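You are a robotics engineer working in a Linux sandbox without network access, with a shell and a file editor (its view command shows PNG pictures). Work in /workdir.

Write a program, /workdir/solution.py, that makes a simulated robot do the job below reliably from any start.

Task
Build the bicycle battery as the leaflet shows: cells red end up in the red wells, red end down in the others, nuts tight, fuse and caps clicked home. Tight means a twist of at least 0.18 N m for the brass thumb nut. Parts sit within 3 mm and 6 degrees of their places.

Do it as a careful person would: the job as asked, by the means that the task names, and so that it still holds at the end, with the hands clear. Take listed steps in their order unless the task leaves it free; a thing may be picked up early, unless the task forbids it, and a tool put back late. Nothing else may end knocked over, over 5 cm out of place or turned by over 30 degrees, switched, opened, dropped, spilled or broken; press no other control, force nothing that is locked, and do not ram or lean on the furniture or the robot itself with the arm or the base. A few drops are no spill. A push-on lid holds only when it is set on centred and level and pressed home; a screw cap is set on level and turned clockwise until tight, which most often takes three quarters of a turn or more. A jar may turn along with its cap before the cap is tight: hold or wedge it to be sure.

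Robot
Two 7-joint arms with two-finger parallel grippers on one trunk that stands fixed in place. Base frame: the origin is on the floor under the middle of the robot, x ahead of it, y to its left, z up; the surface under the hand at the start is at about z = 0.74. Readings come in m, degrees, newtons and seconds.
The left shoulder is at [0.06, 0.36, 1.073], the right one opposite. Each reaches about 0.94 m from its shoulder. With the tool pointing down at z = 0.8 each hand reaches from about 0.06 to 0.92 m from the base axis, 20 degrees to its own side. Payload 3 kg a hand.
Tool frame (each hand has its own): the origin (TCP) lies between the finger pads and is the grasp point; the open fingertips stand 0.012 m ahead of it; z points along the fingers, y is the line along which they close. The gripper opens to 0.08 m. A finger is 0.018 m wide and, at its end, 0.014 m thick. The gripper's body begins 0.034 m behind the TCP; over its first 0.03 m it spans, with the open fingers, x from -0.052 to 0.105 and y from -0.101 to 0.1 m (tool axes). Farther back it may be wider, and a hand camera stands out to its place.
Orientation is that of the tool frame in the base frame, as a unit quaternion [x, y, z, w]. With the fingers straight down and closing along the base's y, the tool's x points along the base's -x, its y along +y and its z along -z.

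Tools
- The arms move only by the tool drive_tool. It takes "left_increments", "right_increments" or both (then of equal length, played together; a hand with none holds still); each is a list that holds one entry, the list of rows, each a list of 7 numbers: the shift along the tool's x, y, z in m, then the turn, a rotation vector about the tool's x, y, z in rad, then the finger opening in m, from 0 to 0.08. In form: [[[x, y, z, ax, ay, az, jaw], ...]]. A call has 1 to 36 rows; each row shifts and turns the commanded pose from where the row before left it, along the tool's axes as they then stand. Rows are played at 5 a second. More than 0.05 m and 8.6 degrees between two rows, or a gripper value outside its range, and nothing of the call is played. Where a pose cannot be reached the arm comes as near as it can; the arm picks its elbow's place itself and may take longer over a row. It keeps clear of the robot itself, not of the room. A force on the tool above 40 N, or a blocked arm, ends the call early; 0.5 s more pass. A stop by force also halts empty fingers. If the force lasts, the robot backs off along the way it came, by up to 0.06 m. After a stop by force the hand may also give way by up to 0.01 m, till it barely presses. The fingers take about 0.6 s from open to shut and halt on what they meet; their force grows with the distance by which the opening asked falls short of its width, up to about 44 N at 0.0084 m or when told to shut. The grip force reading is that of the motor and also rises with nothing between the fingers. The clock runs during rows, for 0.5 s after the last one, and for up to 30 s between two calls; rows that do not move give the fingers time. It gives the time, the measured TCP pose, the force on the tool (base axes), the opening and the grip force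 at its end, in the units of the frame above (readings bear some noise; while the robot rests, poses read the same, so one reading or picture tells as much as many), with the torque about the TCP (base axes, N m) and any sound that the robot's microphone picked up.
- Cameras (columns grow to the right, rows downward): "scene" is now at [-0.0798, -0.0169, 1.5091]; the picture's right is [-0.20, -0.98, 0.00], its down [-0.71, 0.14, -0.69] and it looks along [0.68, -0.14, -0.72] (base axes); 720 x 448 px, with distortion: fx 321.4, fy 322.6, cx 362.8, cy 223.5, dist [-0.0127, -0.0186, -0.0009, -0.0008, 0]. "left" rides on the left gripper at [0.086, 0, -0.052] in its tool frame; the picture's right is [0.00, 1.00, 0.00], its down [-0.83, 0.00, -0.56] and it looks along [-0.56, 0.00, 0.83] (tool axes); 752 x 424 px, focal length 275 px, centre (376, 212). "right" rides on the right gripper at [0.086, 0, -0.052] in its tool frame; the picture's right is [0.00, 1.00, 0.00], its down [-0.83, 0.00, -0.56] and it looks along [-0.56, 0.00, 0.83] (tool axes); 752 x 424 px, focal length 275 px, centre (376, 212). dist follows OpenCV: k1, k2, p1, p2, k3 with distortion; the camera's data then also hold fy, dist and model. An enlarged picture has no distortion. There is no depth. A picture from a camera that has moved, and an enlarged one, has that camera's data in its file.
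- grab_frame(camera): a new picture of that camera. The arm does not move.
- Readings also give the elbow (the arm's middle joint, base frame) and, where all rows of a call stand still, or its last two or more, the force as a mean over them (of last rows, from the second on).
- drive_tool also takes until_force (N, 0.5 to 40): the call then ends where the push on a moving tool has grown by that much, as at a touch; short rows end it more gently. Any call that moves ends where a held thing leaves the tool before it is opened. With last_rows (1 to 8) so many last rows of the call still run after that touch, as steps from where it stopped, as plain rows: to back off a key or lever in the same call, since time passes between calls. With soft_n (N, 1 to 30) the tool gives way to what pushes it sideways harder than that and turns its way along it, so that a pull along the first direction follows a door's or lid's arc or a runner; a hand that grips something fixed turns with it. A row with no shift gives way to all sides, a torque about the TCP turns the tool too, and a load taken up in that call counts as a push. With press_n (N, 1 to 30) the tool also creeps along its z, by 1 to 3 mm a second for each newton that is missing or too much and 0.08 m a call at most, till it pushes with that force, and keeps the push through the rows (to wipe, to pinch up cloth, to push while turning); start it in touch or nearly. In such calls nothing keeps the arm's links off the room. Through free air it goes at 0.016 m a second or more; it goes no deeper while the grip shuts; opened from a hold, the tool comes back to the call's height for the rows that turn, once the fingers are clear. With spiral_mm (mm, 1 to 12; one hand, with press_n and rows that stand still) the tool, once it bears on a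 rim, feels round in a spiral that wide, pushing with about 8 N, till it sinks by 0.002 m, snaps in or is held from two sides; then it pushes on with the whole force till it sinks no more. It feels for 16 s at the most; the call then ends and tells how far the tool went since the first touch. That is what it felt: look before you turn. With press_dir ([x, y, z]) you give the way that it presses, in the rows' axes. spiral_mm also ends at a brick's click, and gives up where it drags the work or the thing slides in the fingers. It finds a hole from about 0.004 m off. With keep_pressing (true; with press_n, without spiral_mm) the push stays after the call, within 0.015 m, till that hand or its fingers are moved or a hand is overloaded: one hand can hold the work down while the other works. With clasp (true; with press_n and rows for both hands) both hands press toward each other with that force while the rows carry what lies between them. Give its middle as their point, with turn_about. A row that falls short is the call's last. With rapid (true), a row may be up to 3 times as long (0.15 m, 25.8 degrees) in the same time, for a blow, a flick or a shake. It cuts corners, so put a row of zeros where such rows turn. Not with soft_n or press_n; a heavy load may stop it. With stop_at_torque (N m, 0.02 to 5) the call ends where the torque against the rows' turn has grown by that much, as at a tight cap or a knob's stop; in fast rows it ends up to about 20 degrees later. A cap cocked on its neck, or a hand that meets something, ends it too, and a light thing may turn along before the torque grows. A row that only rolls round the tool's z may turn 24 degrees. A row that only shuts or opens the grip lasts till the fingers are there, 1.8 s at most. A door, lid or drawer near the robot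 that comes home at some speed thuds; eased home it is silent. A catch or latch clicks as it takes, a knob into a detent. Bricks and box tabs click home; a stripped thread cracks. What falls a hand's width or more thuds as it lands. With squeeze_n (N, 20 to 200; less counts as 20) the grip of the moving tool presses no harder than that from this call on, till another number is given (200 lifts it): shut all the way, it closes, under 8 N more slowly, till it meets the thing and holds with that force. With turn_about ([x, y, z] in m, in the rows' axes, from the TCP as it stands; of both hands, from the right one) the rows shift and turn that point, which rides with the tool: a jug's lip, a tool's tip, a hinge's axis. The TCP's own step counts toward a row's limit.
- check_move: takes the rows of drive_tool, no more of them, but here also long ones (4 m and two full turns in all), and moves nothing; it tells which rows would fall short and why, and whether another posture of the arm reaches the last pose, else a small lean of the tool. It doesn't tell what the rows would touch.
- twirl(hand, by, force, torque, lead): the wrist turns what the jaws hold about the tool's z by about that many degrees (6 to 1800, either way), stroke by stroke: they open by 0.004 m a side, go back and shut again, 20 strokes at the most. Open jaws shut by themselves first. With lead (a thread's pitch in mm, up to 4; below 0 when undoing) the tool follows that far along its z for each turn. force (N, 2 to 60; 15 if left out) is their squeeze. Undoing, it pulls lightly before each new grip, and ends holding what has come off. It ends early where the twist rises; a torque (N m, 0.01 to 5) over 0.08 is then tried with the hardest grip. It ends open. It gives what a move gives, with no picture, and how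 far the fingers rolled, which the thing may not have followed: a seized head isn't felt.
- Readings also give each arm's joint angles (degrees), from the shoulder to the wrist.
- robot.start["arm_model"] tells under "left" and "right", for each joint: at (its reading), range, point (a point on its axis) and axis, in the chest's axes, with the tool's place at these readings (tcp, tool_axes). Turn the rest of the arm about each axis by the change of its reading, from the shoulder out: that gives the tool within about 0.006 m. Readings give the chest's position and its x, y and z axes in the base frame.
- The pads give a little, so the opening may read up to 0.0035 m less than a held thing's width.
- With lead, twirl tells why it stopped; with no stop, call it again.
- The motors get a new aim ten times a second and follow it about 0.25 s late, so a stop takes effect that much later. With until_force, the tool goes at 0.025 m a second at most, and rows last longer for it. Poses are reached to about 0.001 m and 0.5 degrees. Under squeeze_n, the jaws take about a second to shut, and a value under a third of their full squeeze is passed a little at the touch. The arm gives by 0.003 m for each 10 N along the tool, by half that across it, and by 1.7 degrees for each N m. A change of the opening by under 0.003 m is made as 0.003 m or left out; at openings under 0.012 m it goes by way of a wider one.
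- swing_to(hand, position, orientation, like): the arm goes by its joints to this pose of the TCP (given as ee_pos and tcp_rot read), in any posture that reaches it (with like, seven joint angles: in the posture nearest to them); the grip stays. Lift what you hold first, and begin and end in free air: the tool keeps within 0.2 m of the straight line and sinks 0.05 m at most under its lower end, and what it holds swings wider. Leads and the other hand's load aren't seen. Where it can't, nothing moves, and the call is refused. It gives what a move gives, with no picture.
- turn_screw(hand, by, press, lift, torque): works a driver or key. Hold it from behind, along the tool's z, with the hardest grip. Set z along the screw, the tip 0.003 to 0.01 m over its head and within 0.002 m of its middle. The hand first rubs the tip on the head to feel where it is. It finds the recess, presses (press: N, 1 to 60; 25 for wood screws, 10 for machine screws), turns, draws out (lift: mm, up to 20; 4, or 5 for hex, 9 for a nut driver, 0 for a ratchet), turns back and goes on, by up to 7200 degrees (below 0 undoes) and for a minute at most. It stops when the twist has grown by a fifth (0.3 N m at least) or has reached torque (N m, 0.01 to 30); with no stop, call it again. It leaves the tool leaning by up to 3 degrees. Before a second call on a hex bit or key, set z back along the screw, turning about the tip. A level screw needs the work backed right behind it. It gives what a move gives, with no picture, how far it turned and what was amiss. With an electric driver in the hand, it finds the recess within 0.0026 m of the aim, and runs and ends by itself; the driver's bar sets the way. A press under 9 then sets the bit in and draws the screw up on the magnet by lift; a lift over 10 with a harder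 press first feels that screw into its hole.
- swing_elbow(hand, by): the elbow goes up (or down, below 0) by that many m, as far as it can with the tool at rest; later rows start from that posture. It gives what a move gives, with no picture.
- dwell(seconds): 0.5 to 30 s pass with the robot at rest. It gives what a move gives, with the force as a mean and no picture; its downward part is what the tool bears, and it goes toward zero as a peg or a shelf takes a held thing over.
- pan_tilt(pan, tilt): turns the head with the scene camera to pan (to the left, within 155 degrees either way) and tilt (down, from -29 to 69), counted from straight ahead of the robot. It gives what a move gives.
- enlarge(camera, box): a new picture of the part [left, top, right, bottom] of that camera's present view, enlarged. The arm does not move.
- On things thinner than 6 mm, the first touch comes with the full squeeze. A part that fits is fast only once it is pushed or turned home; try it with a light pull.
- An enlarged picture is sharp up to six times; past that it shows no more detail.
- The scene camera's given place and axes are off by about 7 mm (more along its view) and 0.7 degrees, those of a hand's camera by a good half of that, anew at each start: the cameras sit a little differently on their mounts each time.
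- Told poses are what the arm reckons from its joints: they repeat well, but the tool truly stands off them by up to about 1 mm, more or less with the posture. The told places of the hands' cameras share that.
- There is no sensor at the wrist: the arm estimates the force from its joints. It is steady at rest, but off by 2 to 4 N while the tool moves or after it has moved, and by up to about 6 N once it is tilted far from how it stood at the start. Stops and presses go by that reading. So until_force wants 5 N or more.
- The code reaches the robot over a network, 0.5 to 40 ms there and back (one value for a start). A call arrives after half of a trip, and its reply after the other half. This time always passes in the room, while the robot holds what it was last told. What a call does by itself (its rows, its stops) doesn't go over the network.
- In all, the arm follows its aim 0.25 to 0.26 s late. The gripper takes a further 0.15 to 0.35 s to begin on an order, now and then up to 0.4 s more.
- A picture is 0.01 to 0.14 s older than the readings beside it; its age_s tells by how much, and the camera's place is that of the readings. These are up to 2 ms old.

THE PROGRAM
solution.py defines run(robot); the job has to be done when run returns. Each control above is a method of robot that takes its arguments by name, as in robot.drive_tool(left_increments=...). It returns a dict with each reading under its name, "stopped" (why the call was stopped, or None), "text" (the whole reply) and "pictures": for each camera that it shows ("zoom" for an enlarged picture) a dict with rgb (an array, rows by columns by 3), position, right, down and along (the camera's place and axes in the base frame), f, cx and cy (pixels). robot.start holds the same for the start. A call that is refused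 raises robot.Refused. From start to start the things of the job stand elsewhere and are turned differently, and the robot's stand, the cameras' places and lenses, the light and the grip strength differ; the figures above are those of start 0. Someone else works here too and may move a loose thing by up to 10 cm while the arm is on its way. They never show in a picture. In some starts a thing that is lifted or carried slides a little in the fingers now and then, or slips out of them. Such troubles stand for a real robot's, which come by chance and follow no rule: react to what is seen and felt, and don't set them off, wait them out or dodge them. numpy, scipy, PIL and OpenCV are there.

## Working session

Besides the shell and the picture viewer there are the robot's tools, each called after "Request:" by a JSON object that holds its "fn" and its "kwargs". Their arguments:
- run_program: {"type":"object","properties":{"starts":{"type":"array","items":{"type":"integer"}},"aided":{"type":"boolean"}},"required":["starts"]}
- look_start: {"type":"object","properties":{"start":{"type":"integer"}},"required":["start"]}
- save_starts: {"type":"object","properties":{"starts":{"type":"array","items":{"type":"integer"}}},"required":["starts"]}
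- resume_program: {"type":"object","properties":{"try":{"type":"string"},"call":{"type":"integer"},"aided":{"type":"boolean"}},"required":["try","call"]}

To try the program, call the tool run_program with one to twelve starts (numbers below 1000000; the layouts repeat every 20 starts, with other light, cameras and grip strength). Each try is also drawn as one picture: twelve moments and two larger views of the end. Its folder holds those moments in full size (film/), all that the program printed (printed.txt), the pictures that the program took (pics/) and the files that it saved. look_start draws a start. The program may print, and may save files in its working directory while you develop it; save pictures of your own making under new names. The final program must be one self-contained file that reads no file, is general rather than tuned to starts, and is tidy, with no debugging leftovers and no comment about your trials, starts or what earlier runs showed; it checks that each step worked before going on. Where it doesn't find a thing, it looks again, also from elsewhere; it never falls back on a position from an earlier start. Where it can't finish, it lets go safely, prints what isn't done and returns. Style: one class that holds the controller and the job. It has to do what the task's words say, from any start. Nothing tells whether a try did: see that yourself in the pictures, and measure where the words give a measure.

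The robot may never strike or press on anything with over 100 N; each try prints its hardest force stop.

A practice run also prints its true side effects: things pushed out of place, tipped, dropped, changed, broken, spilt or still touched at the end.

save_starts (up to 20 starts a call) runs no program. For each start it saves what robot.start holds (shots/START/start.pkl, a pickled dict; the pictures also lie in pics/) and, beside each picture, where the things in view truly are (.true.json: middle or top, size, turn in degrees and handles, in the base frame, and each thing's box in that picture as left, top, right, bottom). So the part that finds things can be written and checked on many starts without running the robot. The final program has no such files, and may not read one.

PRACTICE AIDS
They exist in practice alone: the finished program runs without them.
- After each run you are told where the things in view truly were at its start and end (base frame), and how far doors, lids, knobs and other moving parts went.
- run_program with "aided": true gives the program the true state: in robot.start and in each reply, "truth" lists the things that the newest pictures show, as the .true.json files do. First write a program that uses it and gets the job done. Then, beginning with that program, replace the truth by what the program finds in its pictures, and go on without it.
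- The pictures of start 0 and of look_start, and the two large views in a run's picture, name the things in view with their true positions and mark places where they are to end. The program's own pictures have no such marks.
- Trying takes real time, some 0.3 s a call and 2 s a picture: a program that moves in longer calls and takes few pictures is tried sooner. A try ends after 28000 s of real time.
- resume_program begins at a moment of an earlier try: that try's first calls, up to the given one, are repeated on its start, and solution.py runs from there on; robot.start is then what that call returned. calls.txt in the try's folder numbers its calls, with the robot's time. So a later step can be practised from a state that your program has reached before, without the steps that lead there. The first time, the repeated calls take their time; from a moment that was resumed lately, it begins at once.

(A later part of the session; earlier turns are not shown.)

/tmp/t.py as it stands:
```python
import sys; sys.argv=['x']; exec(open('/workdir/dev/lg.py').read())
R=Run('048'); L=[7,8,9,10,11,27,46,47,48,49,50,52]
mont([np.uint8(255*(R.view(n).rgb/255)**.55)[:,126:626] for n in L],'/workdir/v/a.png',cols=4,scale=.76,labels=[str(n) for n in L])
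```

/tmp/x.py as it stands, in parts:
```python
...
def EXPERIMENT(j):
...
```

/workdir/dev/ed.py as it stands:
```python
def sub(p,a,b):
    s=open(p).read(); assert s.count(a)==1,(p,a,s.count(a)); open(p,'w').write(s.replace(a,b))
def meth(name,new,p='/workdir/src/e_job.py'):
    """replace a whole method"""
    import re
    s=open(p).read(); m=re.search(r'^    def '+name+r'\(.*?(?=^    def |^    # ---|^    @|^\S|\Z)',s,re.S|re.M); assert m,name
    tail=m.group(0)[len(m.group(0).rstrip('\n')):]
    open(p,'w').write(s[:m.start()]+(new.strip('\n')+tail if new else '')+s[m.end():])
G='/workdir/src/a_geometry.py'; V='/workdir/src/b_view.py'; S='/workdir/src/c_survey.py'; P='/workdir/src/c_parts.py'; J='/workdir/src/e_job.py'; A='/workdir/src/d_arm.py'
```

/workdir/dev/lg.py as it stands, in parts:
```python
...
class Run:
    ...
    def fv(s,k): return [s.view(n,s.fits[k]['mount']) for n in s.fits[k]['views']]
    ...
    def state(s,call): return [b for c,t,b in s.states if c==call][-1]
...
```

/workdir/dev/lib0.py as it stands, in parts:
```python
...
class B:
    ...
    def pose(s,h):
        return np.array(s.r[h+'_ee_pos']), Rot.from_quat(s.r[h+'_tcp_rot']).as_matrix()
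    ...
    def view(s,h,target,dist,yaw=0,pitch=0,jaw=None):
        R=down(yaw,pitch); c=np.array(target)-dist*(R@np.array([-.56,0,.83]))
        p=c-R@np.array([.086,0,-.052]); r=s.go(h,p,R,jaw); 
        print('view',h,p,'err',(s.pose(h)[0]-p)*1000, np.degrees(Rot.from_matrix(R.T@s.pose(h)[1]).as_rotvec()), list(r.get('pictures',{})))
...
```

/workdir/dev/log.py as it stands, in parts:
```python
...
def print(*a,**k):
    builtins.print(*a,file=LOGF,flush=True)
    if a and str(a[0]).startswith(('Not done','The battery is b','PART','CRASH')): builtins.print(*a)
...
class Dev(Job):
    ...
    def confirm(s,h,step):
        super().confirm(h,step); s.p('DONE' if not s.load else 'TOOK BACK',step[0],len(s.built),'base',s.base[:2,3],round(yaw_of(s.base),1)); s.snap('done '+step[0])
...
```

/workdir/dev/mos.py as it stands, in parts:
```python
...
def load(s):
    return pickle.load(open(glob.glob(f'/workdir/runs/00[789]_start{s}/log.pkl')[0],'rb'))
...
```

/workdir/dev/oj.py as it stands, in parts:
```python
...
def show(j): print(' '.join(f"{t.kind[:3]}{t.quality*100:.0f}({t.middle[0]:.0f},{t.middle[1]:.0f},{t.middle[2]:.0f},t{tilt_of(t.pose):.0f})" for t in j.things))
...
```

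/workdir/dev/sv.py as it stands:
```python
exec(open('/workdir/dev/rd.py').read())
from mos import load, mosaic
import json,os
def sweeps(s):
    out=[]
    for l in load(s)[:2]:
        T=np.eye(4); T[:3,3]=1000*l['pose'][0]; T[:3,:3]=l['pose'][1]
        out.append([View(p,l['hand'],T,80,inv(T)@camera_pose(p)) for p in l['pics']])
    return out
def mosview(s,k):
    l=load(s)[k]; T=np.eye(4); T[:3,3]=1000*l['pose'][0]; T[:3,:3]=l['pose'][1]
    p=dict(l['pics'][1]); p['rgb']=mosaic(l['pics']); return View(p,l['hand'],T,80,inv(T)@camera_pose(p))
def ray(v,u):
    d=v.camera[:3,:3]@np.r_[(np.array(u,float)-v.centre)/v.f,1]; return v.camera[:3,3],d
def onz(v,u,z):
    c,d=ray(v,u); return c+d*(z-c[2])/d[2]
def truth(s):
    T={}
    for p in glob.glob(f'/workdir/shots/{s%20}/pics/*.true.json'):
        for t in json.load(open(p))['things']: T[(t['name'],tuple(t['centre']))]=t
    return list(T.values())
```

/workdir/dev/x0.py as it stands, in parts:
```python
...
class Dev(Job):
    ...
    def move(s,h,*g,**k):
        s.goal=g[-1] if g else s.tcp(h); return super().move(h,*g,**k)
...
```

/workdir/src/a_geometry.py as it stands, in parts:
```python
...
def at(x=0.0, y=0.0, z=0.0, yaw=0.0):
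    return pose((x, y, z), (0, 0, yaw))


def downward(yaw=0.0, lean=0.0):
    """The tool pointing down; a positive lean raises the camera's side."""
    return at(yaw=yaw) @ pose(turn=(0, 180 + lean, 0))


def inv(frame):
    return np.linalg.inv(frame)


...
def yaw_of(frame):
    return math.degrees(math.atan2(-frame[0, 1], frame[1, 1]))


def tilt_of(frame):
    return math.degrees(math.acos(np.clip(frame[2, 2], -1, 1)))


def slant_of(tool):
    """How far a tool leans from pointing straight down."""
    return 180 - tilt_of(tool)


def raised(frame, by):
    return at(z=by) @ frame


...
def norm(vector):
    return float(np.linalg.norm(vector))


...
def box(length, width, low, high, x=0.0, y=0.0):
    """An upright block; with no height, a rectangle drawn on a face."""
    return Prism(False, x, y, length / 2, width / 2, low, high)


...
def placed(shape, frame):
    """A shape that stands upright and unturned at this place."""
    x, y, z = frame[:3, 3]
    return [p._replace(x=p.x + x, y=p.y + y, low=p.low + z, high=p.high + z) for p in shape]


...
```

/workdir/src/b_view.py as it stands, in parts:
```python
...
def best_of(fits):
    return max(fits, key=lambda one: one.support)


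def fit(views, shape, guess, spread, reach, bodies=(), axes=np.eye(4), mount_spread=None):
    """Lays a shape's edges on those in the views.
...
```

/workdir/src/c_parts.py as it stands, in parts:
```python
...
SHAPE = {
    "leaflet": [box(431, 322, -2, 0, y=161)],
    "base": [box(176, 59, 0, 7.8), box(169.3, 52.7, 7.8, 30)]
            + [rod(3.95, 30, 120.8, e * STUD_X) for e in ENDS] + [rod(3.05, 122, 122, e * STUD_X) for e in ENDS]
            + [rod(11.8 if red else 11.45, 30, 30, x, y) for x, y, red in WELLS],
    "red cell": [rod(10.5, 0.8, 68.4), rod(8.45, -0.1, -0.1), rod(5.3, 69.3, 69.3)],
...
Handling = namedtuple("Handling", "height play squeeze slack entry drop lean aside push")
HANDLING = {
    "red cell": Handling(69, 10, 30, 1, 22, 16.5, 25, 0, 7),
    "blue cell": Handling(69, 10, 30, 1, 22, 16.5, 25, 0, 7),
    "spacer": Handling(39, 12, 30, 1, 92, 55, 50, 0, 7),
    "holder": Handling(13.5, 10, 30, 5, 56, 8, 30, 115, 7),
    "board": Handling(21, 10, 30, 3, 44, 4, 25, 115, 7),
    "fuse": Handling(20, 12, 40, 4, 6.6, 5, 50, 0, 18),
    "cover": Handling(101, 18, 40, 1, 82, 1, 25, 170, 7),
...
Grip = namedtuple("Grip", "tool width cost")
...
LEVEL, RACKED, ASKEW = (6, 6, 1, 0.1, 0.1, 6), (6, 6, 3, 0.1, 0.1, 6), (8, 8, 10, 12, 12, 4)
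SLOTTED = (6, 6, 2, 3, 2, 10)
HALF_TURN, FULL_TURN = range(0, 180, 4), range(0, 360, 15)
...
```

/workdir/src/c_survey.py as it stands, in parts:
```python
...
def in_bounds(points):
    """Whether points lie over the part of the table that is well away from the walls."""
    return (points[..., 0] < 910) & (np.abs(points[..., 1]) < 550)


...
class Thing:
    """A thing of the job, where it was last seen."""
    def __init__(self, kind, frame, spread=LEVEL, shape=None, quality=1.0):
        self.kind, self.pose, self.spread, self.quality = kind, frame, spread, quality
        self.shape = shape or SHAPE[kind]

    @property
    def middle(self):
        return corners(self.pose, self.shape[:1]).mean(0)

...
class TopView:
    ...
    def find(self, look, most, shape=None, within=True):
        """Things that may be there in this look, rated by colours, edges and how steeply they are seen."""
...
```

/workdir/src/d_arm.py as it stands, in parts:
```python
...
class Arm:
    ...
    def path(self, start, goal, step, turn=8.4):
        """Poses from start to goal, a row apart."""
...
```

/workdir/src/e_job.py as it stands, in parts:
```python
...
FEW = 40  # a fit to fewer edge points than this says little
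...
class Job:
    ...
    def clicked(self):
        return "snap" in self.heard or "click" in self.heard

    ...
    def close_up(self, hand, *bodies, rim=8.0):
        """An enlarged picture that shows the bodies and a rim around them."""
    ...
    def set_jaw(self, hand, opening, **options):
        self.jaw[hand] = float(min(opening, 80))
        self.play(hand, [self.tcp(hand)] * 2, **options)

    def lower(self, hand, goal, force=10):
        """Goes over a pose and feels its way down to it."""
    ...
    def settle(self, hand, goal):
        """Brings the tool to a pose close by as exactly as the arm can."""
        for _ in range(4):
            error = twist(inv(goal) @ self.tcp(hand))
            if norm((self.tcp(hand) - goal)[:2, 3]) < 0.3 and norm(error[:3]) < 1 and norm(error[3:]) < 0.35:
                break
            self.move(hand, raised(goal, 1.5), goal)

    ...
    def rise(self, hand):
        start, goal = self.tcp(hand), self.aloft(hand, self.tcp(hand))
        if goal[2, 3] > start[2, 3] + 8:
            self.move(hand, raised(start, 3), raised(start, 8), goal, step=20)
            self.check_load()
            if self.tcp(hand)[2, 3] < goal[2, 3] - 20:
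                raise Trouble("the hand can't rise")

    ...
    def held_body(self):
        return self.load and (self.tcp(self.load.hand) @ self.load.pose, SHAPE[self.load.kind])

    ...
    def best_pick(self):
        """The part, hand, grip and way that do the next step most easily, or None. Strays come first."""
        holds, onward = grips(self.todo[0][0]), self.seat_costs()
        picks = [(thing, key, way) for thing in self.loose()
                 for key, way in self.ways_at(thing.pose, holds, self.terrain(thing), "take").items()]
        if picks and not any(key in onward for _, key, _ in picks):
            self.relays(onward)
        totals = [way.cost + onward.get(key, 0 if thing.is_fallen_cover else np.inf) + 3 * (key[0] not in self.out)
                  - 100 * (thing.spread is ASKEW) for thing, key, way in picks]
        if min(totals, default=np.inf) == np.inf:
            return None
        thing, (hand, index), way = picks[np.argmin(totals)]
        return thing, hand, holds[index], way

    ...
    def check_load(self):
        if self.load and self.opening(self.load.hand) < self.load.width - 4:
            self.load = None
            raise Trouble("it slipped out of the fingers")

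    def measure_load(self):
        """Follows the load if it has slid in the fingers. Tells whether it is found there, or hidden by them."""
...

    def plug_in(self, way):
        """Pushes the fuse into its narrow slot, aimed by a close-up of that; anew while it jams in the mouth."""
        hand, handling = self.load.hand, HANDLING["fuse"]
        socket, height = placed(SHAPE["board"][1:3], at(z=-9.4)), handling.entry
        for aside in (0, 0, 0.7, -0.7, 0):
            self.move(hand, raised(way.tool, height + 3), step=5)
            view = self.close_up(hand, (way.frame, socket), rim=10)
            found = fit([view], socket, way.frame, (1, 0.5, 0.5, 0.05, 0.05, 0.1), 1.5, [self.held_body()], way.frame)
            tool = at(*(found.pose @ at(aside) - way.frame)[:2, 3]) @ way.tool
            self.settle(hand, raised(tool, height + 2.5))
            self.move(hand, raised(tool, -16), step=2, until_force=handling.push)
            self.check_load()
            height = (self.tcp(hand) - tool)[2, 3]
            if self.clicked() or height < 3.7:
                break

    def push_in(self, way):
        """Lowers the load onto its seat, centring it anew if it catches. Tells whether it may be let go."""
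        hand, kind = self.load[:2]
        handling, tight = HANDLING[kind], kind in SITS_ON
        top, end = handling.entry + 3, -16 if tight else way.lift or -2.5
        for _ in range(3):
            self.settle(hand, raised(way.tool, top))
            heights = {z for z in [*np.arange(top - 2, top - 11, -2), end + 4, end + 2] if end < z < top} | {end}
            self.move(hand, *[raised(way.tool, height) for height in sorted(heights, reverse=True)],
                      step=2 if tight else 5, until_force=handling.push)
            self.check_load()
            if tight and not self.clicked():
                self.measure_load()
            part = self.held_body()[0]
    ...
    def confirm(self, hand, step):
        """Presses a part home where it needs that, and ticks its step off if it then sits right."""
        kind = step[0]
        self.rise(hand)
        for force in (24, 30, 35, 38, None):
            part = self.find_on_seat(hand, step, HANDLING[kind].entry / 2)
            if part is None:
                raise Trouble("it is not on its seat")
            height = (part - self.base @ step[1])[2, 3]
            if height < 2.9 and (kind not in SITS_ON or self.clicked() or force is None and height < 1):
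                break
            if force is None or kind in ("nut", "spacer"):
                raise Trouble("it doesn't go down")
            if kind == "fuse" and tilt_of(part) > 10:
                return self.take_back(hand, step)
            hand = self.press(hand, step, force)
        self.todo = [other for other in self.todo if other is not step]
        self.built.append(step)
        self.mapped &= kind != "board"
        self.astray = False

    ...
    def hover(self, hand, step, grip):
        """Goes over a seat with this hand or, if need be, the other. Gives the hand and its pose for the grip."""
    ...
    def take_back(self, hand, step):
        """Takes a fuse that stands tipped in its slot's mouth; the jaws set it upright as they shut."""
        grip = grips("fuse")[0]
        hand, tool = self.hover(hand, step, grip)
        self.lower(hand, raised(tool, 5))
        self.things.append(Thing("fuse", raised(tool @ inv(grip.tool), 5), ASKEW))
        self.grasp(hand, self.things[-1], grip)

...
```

```bash
cd /workdir; python3 - <<'E'
import json,glob
for d in (6,11,14,18,3):
    for f in glob.glob(f'shots/{d}/**/*scene.true.json',recursive=True):
        t=json.load(open(f))
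        s=json.dumps(t); i=s.find('fuse')
        if i>=0: print(d,s[max(0,i-30):i+230]); break
E
for n in 042_start126 042_start131 042_start134 046_start135 046_start138 046_start145 046_start146; do echo $n; grep -B14 -m1 "GRASP fuse" runs/$n/log.txt | grep -E "fit#|GRASP" | cut -c1-130; done
```

```text
042_start126
      fit#228 inspect v176 s=0.84 n=90 d=[ 2.07  0.27 -1.01] r=[ 0.97 -1.59  2.75]
      fit#229 look_closely v176 s=0.86 n=90 d=[ 0.03  0.02 -0.06] r=[ 0.05 -0.09 -0.  ]
      fit#230 inspect v177 s=0.72 n=247 d=[-0.08 -0.15  1.09] r=[ 1.09 -0.24 -0.1 ]
      fit#231 inspect v177 s=0.72 n=242 d=[ 0.03 -0.02  0.02] r=[ 0.08 -0.12 -0.13]
      fit#232 inspect v177 s=0.54 n=214 d=[ 0.92  1.08 -1.42] r=[1.36 1.65 0.2 ]
      fit#233 inspect v177 s=0.70 n=244 d=[ 5.58  3.43 -0.78] r=[20.03 -0.21 -0.31]
      fit#234 inspect v177 s=0.72 n=248 d=[ 1.6  -2.51 -0.2 ] r=[ 0.08 -9.03  0.01]
      fit#235 inspect v177 s=0.74 n=238 d=[-1.47  2.45 -0.22] r=[ 0.15  8.59 -0.5 ]
      fit#236 look_closely v177 s=0.65 n=157 d=[ 0.39  0.2  -0.26] r=[ 0.35  0.02 -0.08]
[644s c421] GRASP fuse right at [463.69   0.27 761.09] tilt 3 slant 3 grip [ 0.  0. 20.] q [ 31.  31.   9. 129. -16.  18.  22.]
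042_start131
      fit#239 inspect v159 s=0.90 n=90 d=[ 1.23  0.27 -0.44] r=[ 2.05 -1.88 -1.96]
      fit#240 look_closely v159 s=0.91 n=90 d=[ 0.02 -0.02 -0.02] r=[ 0.08 -0.03  0.  ]
      fit#241 inspect v160 s=0.68 n=245 d=[-0.4   0.2   0.99] r=[-0.14  0.41  0.15]
      fit#242 inspect v160 s=0.69 n=245 d=[-0.06  0.01  0.08] r=[-0.09 -0.07  0.08]
      fit#243 inspect v160 s=0.53 n=191 d=[ 2.34 -0.58 -2.58] r=[ 2.6   0.66 -0.03]
      fit#244 inspect v160 s=0.60 n=253 d=[ 4.76 -1.84 -1.03] r=[15.6  -0.01 -0.07]
      fit#245 inspect v160 s=0.68 n=256 d=[-0.33 -1.94 -0.86] r=[ 0.3  -5.49  0.97]
      fit#246 inspect v160 s=0.64 n=253 d=[ 0.84  2.22 -0.31] r=[-0.09  7.03 -0.79]
      fit#247 look_closely v160 s=0.57 n=155 d=[ 0.05 -0.03 -0.05] r=[-0.44  0.11 -0.05]
[750s c428] GRASP fuse right at [605.69 -70.01 761.73] tilt 2 slant 2 grip [ 0.  0. 20.] q [ 26.  39.   3. 111.  -7.  30.  54.]
042_start134
      fit#329 locate_battery v138 s=0.99 n=108 d=[-0.01 -0.04 -0.01] r=[ 0.01  0.   -0.07]
      fit#330 find_on_seat v139 s=0.99 n=416 d=[ 0.48  0.04 -0.02] r=[-0.39  0.06 -0.24]
      fit#331 find_on_seat v139 s=0.15 n=452 d=[0.23 0.78 0.6 ] r=[0.45 0.37 0.26]
      fit#332 inspect v154 s=0.89 n=80 d=[-0.08  1.94 -0.6 ] r=[ 0.07 -1.37  3.21]
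      fit#333 look_closely v154 s=0.88 n=80 d=[-0.    0.01 -0.04] r=[ 0.   -0.02  0.  ]
      fit#334 inspect v155 s=0.78 n=220 d=[-0.01 -0.55  0.72] r=[-0.04  1.31 -0.54]
      fit#335 look_closely v155 s=0.80 n=138 d=[-0.04  0.14 -0.14] r=[ 0.01  0.11 -0.15]
[646s c396] GRASP fuse right at [ 542.69 -193.6   761.28] tilt 0 slant 0 grip [ 0.  0. 20.] q [  0.  29.  16. 133. -23.  20. -60.]
046_start135
      fit#226 inspect v155 s=0.88 n=90 d=[ 0.94 -0.18 -1.06] r=[ 3.37 -1.28 -3.89]
      fit#227 look_closely v155 s=0.88 n=90 d=[ 0.05 -0.02 -0.04] r=[ 0.13 -0.05 -0.01]
      fit#228 inspect v156 s=0.69 n=243 d=[-0.34 -0.01  0.26] r=[-0.64 -0.12 -0.14]
      fit#229 inspect v156 s=0.69 n=244 d=[-0.11  0.02 -0.01] r=[-0.36 -0.02  0.  ]
      fit#230 inspect v156 s=0.44 n=201 d=[ 1.89  0.07 -1.24] r=[2.86 0.84 0.24]
      fit#231 inspect v156 s=0.70 n=248 d=[ 5.02 -1.13 -0.3 ] r=[16.76 -0.17 -0.23]
      fit#232 inspect v156 s=0.63 n=245 d=[-0.85 -2.88  0.76] r=[ 0.53 -9.07  0.17]
      fit#233 inspect v156 s=0.62 n=243 d=[0.4  2.9  0.72] r=[ 0.59  8.82 -0.01]
      fit#234 look_closely v156 s=0.58 n=154 d=[-0.41  0.09  0.25] r=[-0.33  0.05 -0.02]
[600s c384] GRASP fuse right at [488.41 -29.26 760.31] tilt 2 slant 2 grip [ 0.  0. 20.] q [ 14.  33.  21. 126. -34.  24.  74.]
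046_start138
      fit#428 inspect v136 s=0.16 n=86 d=[-0.78  3.01  0.06] r=[-0.05 -0.07 -0.23]
      fit#429 inspect v136 s=0.14 n=90 d=[1.27 0.67 0.13] r=[0.05 0.02 0.22]
      fit#430 inspect v136 s=0.18 n=90 d=[ 2.98 -3.78 -0.17] r=[ 1.05  0.15 -1.87]
      fit#431 inspect v136 s=0.18 n=89 d=[ 1.2  -0.05 -0.16] r=[3.03 1.1  0.32]
      fit#432 look_closely v136 s=0.78 n=90 d=[ 0.02 -0.02  0.01] r=[ 0.08 -0.09  0.  ]
      fit#433 inspect v137 s=0.59 n=249 d=[-0.49 -0.35  1.92] r=[ 0.89 -0.13 -0.49]
      fit#434 inspect v137 s=0.59 n=249 d=[ 0.   -0.01  0.04] r=[ 0.07 -0.05 -0.04]
      fit#435 inspect v137 s=0.56 n=198 d=[0.4  0.39 1.55] r=[2.62 0.56 0.53]
      fit#436 inspect v137 s=0.59 n=249 d=[ 5.82  2.94 -0.81] r=[20.01 -0.01 -0.03]
      fit#437 inspect v137 s=0.59 n=249 d=[ 1.35 -2.65 -0.13] r=[ 0.07 -9.    0.  ]
      fit#438 inspect v137 s=0.61 n=256 d=[-1.32  2.56 -0.25] r=[ 0.03  8.71 -0.29]
      fit#439 look_closely v137 s=0.48 n=159 d=[ 0.29  0.09 -0.3 ] r=[-0.13  0.04 -0.05]
[622s c371] GRASP fuse right at [ 456.28 -118.74  763.07] tilt 3 slant 3 grip [ 0.  0. 20.] q [  8.  25.  18. 141. -37.  15.  33.]
046_start145
      fit#204 inspect v134 s=0.87 n=90 d=[ 2.31  0.54 -0.8 ] r=[ 2.29 -2.07 -2.26]
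      fit#205 look_closely v134 s=0.87 n=90 d=[ 0.04 -0.01 -0.03] r=[ 0.11 -0.05 -0.01]
      fit#206 inspect v135 s=0.53 n=245 d=[-0.74  0.18  1.26] r=[-0.6  -0.14 -0.8 ]
      fit#207 inspect v135 s=0.53 n=245 d=[-0.09 -0.08  0.08] r=[-0.22 -0.23 -0.14]
      fit#208 inspect v135 s=0.54 n=201 d=[ 0.52 -0.15  1.39] r=[ 2.5  -0.6   0.39]
      fit#209 inspect v135 s=0.55 n=254 d=[ 6.56  0.9  -2.67] r=[15.22  1.22  1.51]
      fit#210 inspect v135 s=0.52 n=242 d=[ 0.01 -2.52  0.08] r=[-0.4  -7.49  0.84]
      fit#211 inspect v135 s=0.55 n=247 d=[-0.28  2.76 -0.31] r=[-0.13  8.41 -0.27]
      fit#212 look_closely v135 s=0.50 n=155 d=[-0.19  0.16  0.16] r=[-0.41  0.24  0.03]
[540s c352] GRASP fuse right at [ 506.16 -112.55  761.58] tilt 3 slant 3 grip [ 0.  0. 20.] q [ 10.  29.  15. 133. -29.  20.  46.]
046_start146
      fit#238 inspect v172 s=0.89 n=87 d=[ 1.33 -1.02 -0.83] r=[ 1.11 -0.39  4.74]
      fit#239 look_closely v172 s=0.89 n=87 d=[ 0.02  0.01 -0.03] r=[ 0.04 -0.01  0.01]
      fit#240 inspect v173 s=0.69 n=252 d=[-0.15 -0.15  1.22] r=[ 1.25 -1.5  -0.92]
      fit#241 inspect v173 s=0.69 n=248 d=[ 0.03 -0.04  0.05] r=[ 0.13 -0.23 -0.16]
      fit#242 inspect v173 s=0.52 n=191 d=[ 1.5   0.65 -1.37] r=[ 2.08 -1.11 -0.17]
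      fit#243 inspect v173 s=0.54 n=245 d=[4.87 3.08 0.22] r=[18.75  0.54  0.47]
      fit#244 inspect v173 s=0.52 n=255 d=[ 0.59 -1.69  0.35] r=[-0.56 -4.38  2.03]
      fit#245 inspect v173 s=0.69 n=247 d=[-1.5   2.48 -0.23] r=[ 0.07  8.62 -0.23]
      fit#246 look_closely v173 s=0.67 n=166 d=[ 0.23  0.19 -0.18] r=[ 0.23 -0.21 -0.06]
[620s c410] GRASP fuse right at [464.33  -0.08 761.36] tilt 4 slant 3 grip [ 0.  0. 20.] q [ 30.  31.   9. 129. -18.  18.  24.]
```

```bash
cd /workdir; python3 - <<'E'
import json,glob
t=json.load(open('shots/6/pics/000_scene.true.json'))
print(str(t)[:500])
for d in (6,11,14,18,3):
    for f in glob.glob(f'shots/{d}/pics/*.true.json'):
        t=json.load(open(f))
        s=json.dumps(t); i=s.lower().find('fuse')
        if i>=0: print(d,s[max(0,i-30):i+230]); break
E
ls runs/046_start135; head -c 1500 runs/046_start135/printed.txt; cat dev/oj.py
```

```text
{'time_s': 0.0, 'things': [{'name': 'battery base', 'centre': [0.662, -0.037, 0.801], 'size': [0.176, 0.06, 0.122], 'yaw': -14.0, 'tilt': 0, 'foot_top_z': [0.74, 0.862], 'box': [376, 157, 410, 225]}, {'name': 'lithium cell', 'centre': [0.694, 0.206, 0.78], 'size': [0.021, 0.021, 0.07], 'yaw': -59.0, 'tilt': 0, 'foot_top_z': [0.745, 0.815], 'box': [312, 172, 320, 190]}, {'name': 'lithium cell', 'centre': [0.624, 0.324, 0.78], 'size': [0.021, 0.021, 0.07], 'yaw': -59.0, 'tilt': 180, 'foot_top_z': 
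calls.txt
film.png
log.pkl
log.txt
printed.txt
solution.py
Not done: 1 x fuse, 1 x cover, 2 x nut, 2 x cap
import sys; sys.argv=['x']; exec(open('/workdir/dev/lg.py').read())
import time
def job(run,call=None,nsweeps=2):
    R=Run(run); c,tag,blob=[s for s in R.states if call is None or s[0]==call][-1]; st=pickle.loads(zlib.decompress(blob))
    j=Job.__new__(Job); j.__dict__.update({k:v for k,v in st.items() if k not in('things','built','load')})
    j.things=[Thing(k,p,ASKEW if a else LEVEL) for k,p,a in st['things']]; j.built=[STEPS[i] for i in st['built']]; j.todo=[x for i,x in enumerate(STEPS) if i not in st['built']]
    j.load=st['load'] and Load(*st['load']); j.balked=[]; j.doubts=[]
    start=pickle.load(open('/workdir/shots/0/start.pkl','rb')); j.arm={h:Arm(start['arm_model'][h],pose(1000*np.array(start['chest position']))) for h in HANDS}
    N=5 if int(run[:3])<26 else 7
    ns=[n for n,v in enumerate(R.views) if v['call']<=c and v['tag'] in('run','skip','EXPERIMENT')][-N*nsweeps:]
    j.sweeps=[[R.view(n,j.mount[R.views[n]['hand']]) for n in ns[i:i+N]] for i in range(0,len(ns),N)]
    return j
def show(j): print(' '.join(f"{t.kind[:3]}{t.quality*100:.0f}({t.middle[0]:.0f},{t.middle[1]:.0f},{t.middle[2]:.0f},t{tilt_of(t.pose):.0f})" for t in j.things))
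def front(j,kind): j.todo=[x for x in j.todo if x[0]==kind]+[x for x in j.todo if x[0]!=kind]
def plan(j,thing):
    t=time.time(); front(j,thing.kind); onward=j.seat_costs(); holds=grips(thing.kind)
    picks=list(j.ways_at(thing.pose,holds,j.terrain(thing),'take').items()); relay=not any(k in onward for k,_ in picks)
    if relay: j.relays(onward)
    tot=[w.cost+onward.get(k,np.inf) for k,w in picks]
    if not picks: return 'NO PICK'
    k,w=picks[np.argmin(tot)]
    return f"{len(picks)} picks, best {min(tot):.0f} {k} slant {slant_of(w.tool):.0f} lift {w.lift:.1f} {'relay' if relay else ''} {time.time()-t:.0f}s"
def labelim(top,i):
    pal={'table':(0,90,0),'green':(0,255,0),'dark':(30,30,30),'red':(255,0,0),'orange':(255,140,0),'wood':(140,90,40),'brass':None,'yellow':(255,255,0),'blue':(0,120,255),'white':(255,255,255),'grey':(140,140,140)}
    L=top.labels[i]; im=np.full(L.shape+(3,),(90,0,90),np.uint8)
    for n in ['grey','table','dark','green','red','wood','orange','blue','white','yellow']:
        im[L>>list(COLOURS).index(n)&1>0]=pal[n]
    return im
def crops(j,p,r=40,size=240):
    out=[]
    for views in j.sweeps:
        top=TopView(views)
        for i,v in list(enumerate(views))[1:]:
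            u=v.project(np.array(p,float))
            if v.inside(u,10):
                h=r*v.f/norm(v.camera[:3,3]-p); M=np.array([[size/2/h,0,size/2-u[0]*size/2/h],[0,size/2/h,size/2-u[1]*size/2/h]])
                out+=[cv2.warpAffine(u8(v),M,(size,size),flags=cv2.INTER_CUBIC),cv2.warpAffine(labelim(top,i),M,(size,size),flags=cv2.INTER_NEAREST)]
    return out
def tmap(j,c,r=200,marks=()):
    T=j.terrain(); h=np.maximum(T.height,j.wood*WOOD_TOP)-TABLE
    im=cv2.applyColorMap(np.uint8(np.clip(np.sqrt(np.maximum(h,0))*20,0,255)),cv2.COLORMAP_TURBO)[...,::-1].copy(); im[(h<=0)&~j.free]=90
    for m in marks: i,k=map_index(np.array(m,float)); cv2.circle(im,(int(k),int(i)),2,(255,255,255),-1)
    i,k=map_index(np.array(c,float)); n=r//2; im=np.pad(im,((n,n),(n,n),(0,0)))[i:i+2*n,k:k+2*n][::-1,::-1]
    return cv2.resize(im,(380,380),interpolation=cv2.INTER_NEAREST)
```

```bash
cd /workdir; python3 - <<'E'
import json,glob
for d in (6,11,14,18):
    t=json.load(open(f'shots/{d}/pics/000_scene.true.json'))
    print(d,[(x['name'],x['centre'],x['size'],x['tilt'],x['foot_top_z']) for x in t['things'] if not any(k in x['name'] for k in('cell','battery base','cover','nut','cap','spacer'))])
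E
cat dev/lg.py | head -40
```

```text
6 [('contact board', [0.486, -0.329, 0.762], [0.166, 0.048, 0.016], 10, [0.74, 0.784])]
11 [('contact board', [0.537, -0.19, 0.758], [0.166, 0.048, 0.016], 28, [0.74, 0.777])]
14 [('contact board', [0.511, -0.35, 0.765], [0.166, 0.048, 0.016], 0, [0.757, 0.773])]
18 [('contact board', [0.59, -0.366, 0.765], [0.166, 0.048, 0.016], 0, [0.757, 0.773])]
exec(open('/workdir/dev/sv.py').read())
import zlib,base64
class Run:
    def __init__(s,run):
        s.dir=glob.glob(f'/workdir/runs/{run}*')[0]; L=pickle.load(open(s.dir+'/log.pkl','rb')); s.views,s.fits,s.states=L['views'],L['fits'],L['states']
        for f in s.fits: f['shape']=[Prism(*p) for p in f['shape']]; f['bodies']=[(a,[Prism(*p) for p in b]) for a,b in f['bodies']]
    def view(s,n,mount=None):
        d=dict(s.views[n]); d['rgb']=cv2.imdecode(d['rgb'],1); v=mkview(d)
        if mount is not None: v.mount=mount
        if 'told' in d: v.mount=inv(v.tcp)@d['told']@v.mount
        return v
    def fv(s,k): return [s.view(n,s.fits[k]['mount']) for n in s.fits[k]['views']]
    def draw(s,k):
        f=s.fits[k]; v=s.fv(k)[-1]; im=u8(v); _,px,n=v.edges(f['pose'],f['shape'],f['bodies'])
        if len(px):
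            off,ok=v.step_near(px,n,3)
            for u,g in zip(px,ok&(abs(off)<1.5)): cv2.circle(im,tuple(np.round(u*16).astype(int)),18,(0,255,255) if g else (255,0,255),-1,cv2.LINE_AA,4)
        return im
    def show(s,items,cols=2,scale=1):
        mont([u8(s.view(int(k[1:]))) if str(k)[0]=='v' else s.draw(int(k)) for k in items],'/workdir/v/a.png',cols=cols,scale=scale,labels=[k if str(k)[0]=='v' else f"#{k} {s.fits[int(k)]['tag']} {s.fits[int(k)]['support']:.2f}" for k in items])
    def state(s,call): return [b for c,t,b in s.states if c==call][-1]
if __name__=='__main__' and len(sys.argv)>2 and sys.argv[0].endswith('lg.py'):
    R=Run(sys.argv[1])
    if sys.argv[2]=='state': open('/tmp/state.py','w').write('\nSTATE=%r\nCALL0=%s\n'%(base64.b64encode(R.state(int(sys.argv[3]))),sys.argv[3]))
    else: it=sys.argv[2:]; R.show(it,2 if len(it)<=6 else 3,1 if len(it)<=6 else .68)
```

```bash
cd /workdir; ./mk; cp dev/oj.py /tmp/t.py; cat >> /tmp/t.py <<'E'
for run in '042_start126 042_start131 042_start134 046_start135 046_start138 046_start145 046_start146'.split():
    R=Run(run); fs=SHAPE['fuse']
    ks=[k for k,f in enumerate(R.fits) if f['tag']=='look_closely' and len(f['shape'])==3 and abs(f['shape'][0].half_x-9.45)<.01]
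    k=ks[1]; f=R.fits[k]; views=[R.view(R.fits[i]['views'][-1],f['mount']) for i in ks[:2]]
    g=at(*Thing('fuse',f['pose']).middle[:2],748.4,yaw_of(f['pose']))
    print(run)
    for name,sh in (('body',fs[:1]),('top',[box(18.9,5.2,19,19)]),('b2',[box(18.9,5.2,6.6,18.6)])):
      out=[]
      for vs in (views[:1],views):
        r=fit(vs,sh,g,(6,6,2,.1,.1,6),2,f['bodies']); out.append('%.2f n%d %s y%.1f'%(r.support,r.count,np.round(r.pose[:3,3]-g[:3,3],2),yaw_of(r.pose)))
      print('   ',name,*out)
E
python3 /tmp/t.py
```

```text
042_start126
    body 0.97 n72 [-0.01  0.12 -1.62] y-57.6 0.82 n182 [-0.34 -0.15  0.03] y-55.1
    top 1.00 n30 [-0.53 -0.11 -0.55] y-57.9 0.90 n78 [-0.73 -0.33  0.07] y-57.8
    b2 1.00 n69 [ 0.01  0.13 -1.29] y-57.6 0.91 n181 [-0.62 -0.29  0.53] y-56.9
042_start131
    body 0.89 n72 [ 0.09  0.11 -0.47] y-110.5 0.85 n172 [ 0.01  0.06 -0.36] y-110.3
    top 1.00 n30 [ 0.05  0.2  -0.44] y-110.6 0.78 n78 [-0.04  0.13 -0.31] y-110.5
    b2 0.97 n69 [ 0.24  0.06 -0.4 ] y-110.7 0.85 n170 [-0.28  0.18  0.86] y-110.4
042_start134
    body 0.93 n75 [ 0.11  0.06 -0.86] y96.2 0.88 n196 [ 0.05 -0.22  0.15] y95.5
    top 1.00 n30 [ 0.1  -0.45  0.07] y96.2 0.87 n78 [ 0.02 -0.56  0.38] y95.8
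    b2 0.92 n75 [ 0.11  0.09 -0.56] y96.2 0.90 n196 [ 0.07 -0.38  0.56] y95.5
046_start135
    body 0.93 n72 [ 0.26  0.01 -1.26] y-102.1 0.88 n172 [-0.07  0.03 -0.58] y-101.9
    top 1.00 n30 [ 0.08  0.12 -0.88] y-101.9 0.79 n78 [-0.09  0.07 -0.56] y-101.9
    b2 0.94 n69 [ 0.44 -0.02 -1.19] y-101.9 0.85 n170 [-0.01  0.01 -0.28] y-102.0
046_start138
    body 0.96 n69 [ 0.36  0.41 -0.42] y-61.8 0.70 n168 [-0.22  0.    1.34] y-61.2
    top 1.00 n30 [0.1  0.34 0.01] y-62.0 0.77 n78 [-0.24  0.06  0.92] y-62.0
    b2 0.97 n65 [ 0.46  0.46 -0.28] y-61.9 0.81 n166 [-0.36 -0.08  1.96] y-61.9
046_start145
    body 0.87 n68 [ 0.74 -0.29 -1.67] y-82.9 0.66 n169 [ 0.49  0.01 -0.04] y-83.5
    top 1.00 n30 [ 0.36 -0.2  -0.93] y-83.4 0.82 n78 [ 0.07 -0.01 -0.32] y-83.6
    b2 0.97 n69 [ 0.93 -0.29 -1.57] y-83.2 0.74 n170 [-0.14 -0.02  0.74] y-83.8
046_start146
    body 0.97 n68 [ 0.5  -0.16 -1.64] y-57.4 0.68 n173 [-0.67 -0.57  0.96] y-57.9
    top 1.00 n30 [-0.29 -0.67  0.2 ] y-57.9 0.85 n78 [-0.55 -0.29  0.23] y-57.9
    b2 1.00 n65 [ 0.54 -0.13 -1.34] y-57.6 0.76 n170 [-0.64 -0.54  1.29] y-57.9
```

```bash
cd /workdir; cp -r src /tmp/src_046; cat > /tmp/e.py <<'E'
exec(open('/workdir/dev/ed.py').read())
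sub(S,'''    """Whether points lie over the part of the table that is well away from the walls."""
    return (points[..., 0] < 910) & (np.abs(points[..., 1]) < 550)''','''    """Whether points lie over the part of the table that is well away from the walls and the robot."""
    return (points[..., 0] > 250) & (points[..., 0] < 910) & (np.abs(points[..., 1]) < 550)''')
sub(S,'''        self.shape = shape or SHAPE[kind]
''','''        self.shape = shape or (SHAPE[kind][:1] if spread is SLOTTED else SHAPE[kind])
''')
sub(P,'SLOTTED = (6, 6, 2, 3, 2, 10)','SLOTTED = (6, 6, 0.1, 0.1, 0.1, 10)  # a fuse that stands with its blades in a block')
sub(P,'"fuse": Handling(20, 12, 40, 4, 6.6, 5, 50, 0, 18)','"fuse": Handling(20, 12, 40, 4, 6.6, 5, 50, 0, 24)')
sub(J,"if picks and not any(key in onward for _, key, _ in picks):","if picks and not any(way.cost + onward.get(key, np.inf) < 40 for _, key, way in picks):")
meth('plug_in','''
    def plug_in(self, way):
        """Pushes the fuse into its narrow slot, harder each time till it snaps in."""
        hand, handling, tool = self.load.hand, HANDLING["fuse"], way.tool
        for more in (0, 3, 6):
            self.move(hand, raised(tool, handling.entry + 3.5), step=3)
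            tool = self.aim_at_slot(way.frame, tool)
            self.settle(hand, raised(tool, handling.entry + 2))
            self.move(hand, raised(tool, -16), step=1, until_force=handling.push + more)
            self.check_load()
            if self.clicked():
                return
            self.measure_load()

    def aim_at_slot(self, seat, tool):
        """Corrects the tool's pose at the fuse's seat by a close-up of its blades and the slot, if both show."""
        (held, shape), socket = self.held_body(), placed(SHAPE["board"][1:3], at(z=-9.4))
        view = self.close_up(self.load.hand, (seat, socket), rim=12)
        ray = (held - view.camera)[:3, 3]
        guesses = [at(*ray * far / norm(ray)) @ held for far in (0, 2, -2, 4, -4)]
        blades = best_of(fit([view], shape[1:], guess, (10, 0.5, 10, 1, 1, 1), 0.6, [(guess, shape[:1])], view.tcp)
                         for guess in guesses)
        slot = fit([view], socket, seat, (1, 0.5, 0.5, 0.05, 0.05, 0.1), 1.5, [(held, shape)], seat)
        if slot.support < 0.7:
            return tool
        if blades.support > 0.7:
            self.load = self.load._replace(pose=inv(view.tcp) @ at(*(blades.pose - held)[:3, 3]) @ held)
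        return at(*(slot.pose - seat)[:2, 3]) @ seat @ inv(self.load.pose)
''')
sub(J,'''            if kind == "fuse" and tilt_of(part) > 10:
                return self.take_back(hand, step)
''','''            if kind == "fuse" and (height > 3.7 or tilt_of(part) > 8):
                hand = self.straighten(hand, step)
''')
meth('take_back','''
    def straighten(self, hand, step):
        """Takes a fuse that stands high or tipped in its slot by its faces, then by its ends, and pushes it on."""
        body, handling = SHAPE["fuse"][0], HANDLING["fuse"]
        for yaw, width in ((0, 2 * body.half_y), (90, 2 * body.half_x)):
            hand, tool = self.hover(hand, step, Grip(at(z=handling.height) @ downward(yaw), width, 0))
            self.lower(hand, raised(tool, handling.entry))
            self.set_jaw(hand, 0, squeeze_n=handling.squeeze)
            self.move(hand, raised(tool, -10), step=1, until_force=handling.push)
            self.set_jaw(hand, 40)
            self.rise(hand)
        return hand
''')
E
python3 /tmp/e.py; grep -n "in_bounds" src/*.py; ./mk; cp dev/oj.py /tmp/t.py; cat >> /tmp/t.py <<'E'
import glob,os
# blades fit offline on first plug_in views
for d in sorted(glob.glob('/workdir/runs/042_start1*')+glob.glob('/workdir/runs/046_start1*')):
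    run=os.path.basename(d); R=Run(run); shape=SHAPE['fuse']
    for k in [k for k,f in enumerate(R.fits) if f['tag']=='plug_in'][:2]:
        f=R.fits[k]; view=R.fv(k)[0]; held=f['bodies'][0][0]; ray=(held-view.camera)[:3,3]
        b=best_of(fit([view], shape[1:], g, (10, 0.5, 10, 1, 1, 1), 0.6, [(g, shape[:1])], view.tcp) for g in [at(*ray * far / norm(ray)) @ held for far in (0, 2, -2, 4, -4)])
        print(run,k,'slant %.0f'%slant_of(view.tcp),'blades %.2f n%d'%b[1:],np.round((inv(held)@b.pose)[:3,3],2),'slot %.2f'%f['support'])
E
python3 /tmp/t.py
```

```text
src/c_survey.py:7:def in_bounds(points):
src/c_survey.py:165:            score = np.float32(self.table & within & (look is LEAFLET or in_bounds(PLACES)))
src/e_job.py:353:                     and in_bounds(carry(frame @ grip.tool, (0, 0, -200)))]
042_start123 258 slant 45 blades 1.00 n112 [0.03 0.41 0.17] slot 0.93Traceback (most recent call last):
  File "/tmp/t.py", line 48, in <module>
    run=os.path.basename(d); R=Run(run); shape=SHAPE['fuse']
                               ~~~^^^^^
  File "<string>", line 5, in __init__
FileNotFoundError: [Errno 2] No such file or directory: '/workdir/runs/042_start124/log.pkl'
```

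```bash
cd /workdir; sed -i "s#    run=os.path.basename(d); R=Run(run)#    if not os.path.exists(d+'/log.pkl'): continue\n    run=os.path.basename(d); R=Run(run)#" /tmp/t.py; python3 /tmp/t.py
```

```text
042_start123 258 slant 45 blades 1.00 n112 [0.03 0.41 0.17] slot 0.93
042_start126 253 slant 0 blades 0.97 n66 [-0.   -0.24 -0.58] slot 0.99
042_start126 254 slant 0 blades 0.98 n54 [ 0.12 -0.93  1.28] slot 0.77
042_start127 225 slant 45 blades 1.00 n112 [0.01 0.05 0.08] slot 0.98
042_start129 225 slant 45 blades 0.95 n112 [ 0.01 -1.4  -0.06] slot 0.93
042_start129 226 slant 44 blades 0.72 n112 [0.07 0.8  0.29] slot 0.61
042_start130 246 slant 45 blades 1.00 n112 [0.01 1.2  0.16] slot 0.97
042_start131 255 slant 3 blades 1.00 n62 [-0.01 -1.02  0.77] slot 0.89
042_start132 220 slant 45 blades 1.00 n112 [-0.01 -0.57  0.11] slot 0.98
042_start132 221 slant 45 blades 0.61 n112 [0.01 0.08 0.29] slot 0.64
042_start133 239 slant 45 blades 1.00 n112 [-0.01  0.02  0.1 ] slot 1.00
042_start133 240 slant 45 blades 0.61 n112 [0.02 0.69 0.21] slot 0.29
042_start134 342 slant 0 blades 0.71 n35 [-4.32 -0.04  3.6 ] slot 0.95
046_start135 241 slant 1 blades 1.00 n62 [-0.02 -0.96  0.51] slot 0.78
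046_start135 260 slant 4 blades 0.97 n62 [-0.01  1.06 -0.55] slot 0.23
046_start136 239 slant 45 blades 0.97 n112 [0.01 0.43 0.03] slot 0.94
046_start136 240 slant 45 blades 0.59 n112 [-0.01  1.05  0.11] slot 0.57
046_start137 204 slant 45 blades 0.99 n112 [0.   0.39 0.05] slot 0.94
046_start138 447 slant 4 blades 1.00 n62 [-0.01 -0.53  0.47] slot 0.92
046_start138 448 slant 4 blades 1.00 n62 [-0.   -0.54  0.45] slot 0.82
046_start139 377 slant 45 blades 1.00 n112 [0.02 0.24 0.02] slot 0.99
046_start140 278 slant 45 blades 0.98 n112 [-0.01 -0.29  0.01] slot 0.95
046_start140 279 slant 45 blades 0.61 n112 [-0.   -0.2   0.08] slot 0.36
046_start141 228 slant 45 blades 0.99 n112 [0.01 0.42 0.1 ] slot 1.00
046_start141 229 slant 45 blades 0.61 n112 [0.12 0.32 0.37] slot 0.56
046_start142 247 slant 45 blades 1.00 n112 [0.04 0.69 0.06] slot 0.96
046_start144 256 slant 45 blades 1.00 n89 [ 0.01 -0.04  0.06] slot 0.95
046_start144 257 slant 45 blades 0.62 n112 [0.05 0.71 0.47] slot 0.40
046_start145 220 slant 5 blades 0.97 n62 [-0.03 -0.58  0.34] slot 0.95
046_start145 221 slant 4 blades 0.64 n64 [-0.02 -0.8   0.35] slot 0.58
046_start146 254 slant 5 blades 1.00 n62 [ 0.   -0.24  0.06] slot 0.94
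046_start146 255 slant 5 blades 0.87 n54 [ 0.04 -0.31  1.02] slot 0.62
```

```bash
cd /workdir; cat > /tmp/e.py <<'E'
exec(open('/workdir/dev/ed.py').read())
sub(J,'''        if blades.support > 0.7:
            self.load = self.load._replace(pose=inv(view.tcp) @ at(*(blades.pose - held)[:3, 3]) @ held)
''','''        if blades.support > 0.9 and blades.count > FEW:
            self.load = self.load._replace(pose=inv(view.tcp) @ at(*(blades.pose - held)[:3, 3] / 2) @ held)
''')
sub(J,'''        """Corrects the tool's pose at the fuse's seat by a close-up of its blades and the slot, if both show."""
''','''        """Corrects the tool's pose at the fuse's seat by a close-up of the slot and the blades.

        The blades' distance from the camera is taken halfway between what was known and what they show.
        """
''')
E
python3 /tmp/e.py; sed -n 1,60p runs/046_start135/log.txt >/dev/null; grep -n -A12 "play c407" runs/046_start135/log.txt | cut -c1-150; sed -n 405,412p runs/046_start135/calls.txt | cut -c1-150; python3 - <<'E'
exec(open('/workdir/dev/lg.py').read())
R=Run('046_start135'); print([(c,t) for c,t,b in R.states][-14:])
R=Run('046_start143'); print([(c,t) for c,t,b in R.states][-14:])
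E
```

```text
385:      play c407 press right ok=False {'until_force': 24} z=862.2 err=[ 2.18  4.75 25.8 ] rot=[ 0.36 -0.99  0.19] F=[0.0, -1.1, 3.7] T=[0.21, -0.27
386-      fit#246 find_on_seat v164 s=0.49 n=85 d=[0.3  0.55 2.42] r=[0.11 0.05 0.11]
387-      fit#247 find_on_seat v164 s=0.52 n=89 d=[ 0.34  0.42 -0.75] r=[0.08 0.16 0.1 ]
388-      fit#248 find_on_seat v164 s=0.25 n=114 d=[ 0.76 -1.35  1.29] r=[ 2.04 -2.79  2.39]
389-      fit#249 find_on_seat v164 s=0.98 n=97 d=[ 1.44  0.21 -0.57] r=[11.99 12.38 -1.12]
390-      fit#250 find_on_seat v164 s=0.99 n=96 d=[-0.29  1.03 -0.62] r=[ 12.1  -11.1    0.96]
391-      fit#251 find_on_seat v164 s=0.23 n=109 d=[-0.53 -0.05 -0.01] r=[4.13 1.13 2.23]
392-      fit#252 locate_battery v165 s=0.89 n=785 d=[-0.27  0.03 -0.31] r=[-0.09  0.01  0.04]
393-      fit#253 locate_battery v165 s=0.87 n=311 d=[-0.1  -0.26  0.19] r=[-0.    0.   -0.06]
394-      play c412 lower right ok=True {'until_force': 10} z=852.3 err=[ 0.02 -0.16 -0.1 ] rot=[ 0.04  0.16 -0.25] F=[0.0, -1.4, -0.4] T=[0.06, -0.19
395-[639s c412] GRASP fuse right at [673.58  42.76 845.2 ] tilt 0 slant 0 grip [ 0.  0. 20.] q [ 33.  48.   1.  79.  -1.  53. -32.]
396-      play c413 grasp right ok=True {'squeeze_n': 40} z=852.4 err=[ 0.  -0.1  0.1] rot=[-0.26 -0.44 -0.1 ] F=[0.3, -1.3, -0.2] T=[0.14, -0.09, -0.
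397-      fit#254 grasp v166 s=0.87 n=87 d=[-0.07 -0.53  0.88] r=[-3.66 -0.5   0.18]
405 626.1 s drive_tool
406 626.1 s enlarge
407 632.7 s drive_tool
408 634.2 s drive_tool
409 634.2 s enlarge
410 635.5 s drive_tool
411 635.5 s enlarge
412 638.7 s drive_tool
[(337, 'done holder'), (358, 'done board'), (378, 'identify'), (415, 'done fuse'), (477, 'identify'), (500, 'identify'), (524, 'identify'), (541, 'identify'), (560, 'identify'), (580, 'identify'), (597, 'identify'), (616, 'identify'), (633, 'identify'), (658, 'identify')]
[(225, 'done blue cell'), (246, 'done blue cell'), (267, 'done spacer'), (288, 'done spacer'), (309, 'done holder'), (328, 'done board'), (345, 'identify'), (364, 'identify'), (389, 'identify'), (408, 'identify'), (433, 'identify'), (452, 'identify'), (477, 'identify'), (496, 'identify')]
```

```bash
cd /workdir; grep -E "^(345|378|408) " runs/046_start143/calls.txt runs/046_start135/calls.txt; python3 - <<'E'
exec(open('/workdir/dev/lg.py').read())
a=Run('046_start135'); b=Run('046_start143')
t=lambda r,c:[float(l.split()[1]) for l in open(r.dir+'/calls.txt') if l.split()[0]==str(c)][0]
st=pickle.loads(zlib.decompress(a.state(415))); st['load']=None; st['things']=[x for x in st['things'] if x[0]!='fuse']
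S={t(a,378):(base64.b64encode(a.state(378)),378,None),t(b,345):(base64.b64encode(b.state(345)),345,None),t(a,408):(base64.b64encode(zlib.compress(pickle.dumps(st))),408,'x_confirm')}
open('/tmp/state.py','w').write('\nSTATES=%r\n'%S+'''
def x_confirm(j):
    j.jaw['right']=40.0; j.confirm('right',j.todo[0])
_run=run
def run(robot):
    global STATE,CALL0,EXPERIMENT
    t=robot.start['time_s']
    if t>1:
        STATE,CALL0,e=STATES[min(STATES,key=lambda k:abs(k-t))]; EXPERIMENT=e and globals()[e]
    _run(robot)
''')
print(list(S))
E
./mk dev/log.py /tmp/state.py
```

```text
runs/046_start143/calls.txt:345 525.5 s enlarge
runs/046_start143/calls.txt:378 580.7 s enlarge
runs/046_start143/calls.txt:408 616.2 s enlarge
runs/046_start135/calls.txt:345 544.5 s enlarge
runs/046_start135/calls.txt:378 581.8 s enlarge
runs/046_start135/calls.txt:408 634.2 s drive_tool
[581.8, 525.5, 634.2]
```

Request:
{"fn": "resume_program", "kwargs": {"try": "046_start135", "call": 408}}

```text
start 135: the program ran to its end; ended at 675 s after 23 calls; force stops 0; side effects: none; picture: runs/050_start135/film.png
truly, at the start (base frame, m): 
truly, at the end (base frame, m): battery base middle [0.674, 0.043, 0.801], turned 155.0 degrees; lithium cell middle [0.646, 0.042, 0.783], turned -74.0 degrees; lithium cell middle [0.714, 0.011, 0.783], turned -148.0 degrees; lithium cell middle [0.725, 0.033, 0.783], turned 152.0 degrees; lithium cell middle [0.624, 0.052, 0.783], turned -149.0 degrees; lithium cell middle [0.691, 0.021, 0.783], turned -42.0 degrees; lithium cell middle [0.657, 0.065, 0.783], turned -118.0 degrees; lithium cell middle [0.679, 0.054, 0.783], turned -77.0 degrees; lithium cell middle [0.669, 0.031, 0.783], turned -103.0 degrees; lithium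 cell middle [0.634, 0.075, 0.783], turned -73.0 degrees; lithium cell middle [0.702, 0.043, 0.783], turned -103.0 degrees; cell holder middle [0.674, 0.043, 0.812], turned 155.0 degrees; contact board middle [0.674, 0.043, 0.826], turned -25.0 degrees; battery cover middle [0.77, -0.299, 0.797], turned 111.0 degrees; spacer tube middle [0.607, 0.075, 0.788], turned -88.0 degrees; blade fuse middle [0.674, 0.043, 0.837], turned -25.0 degrees
```

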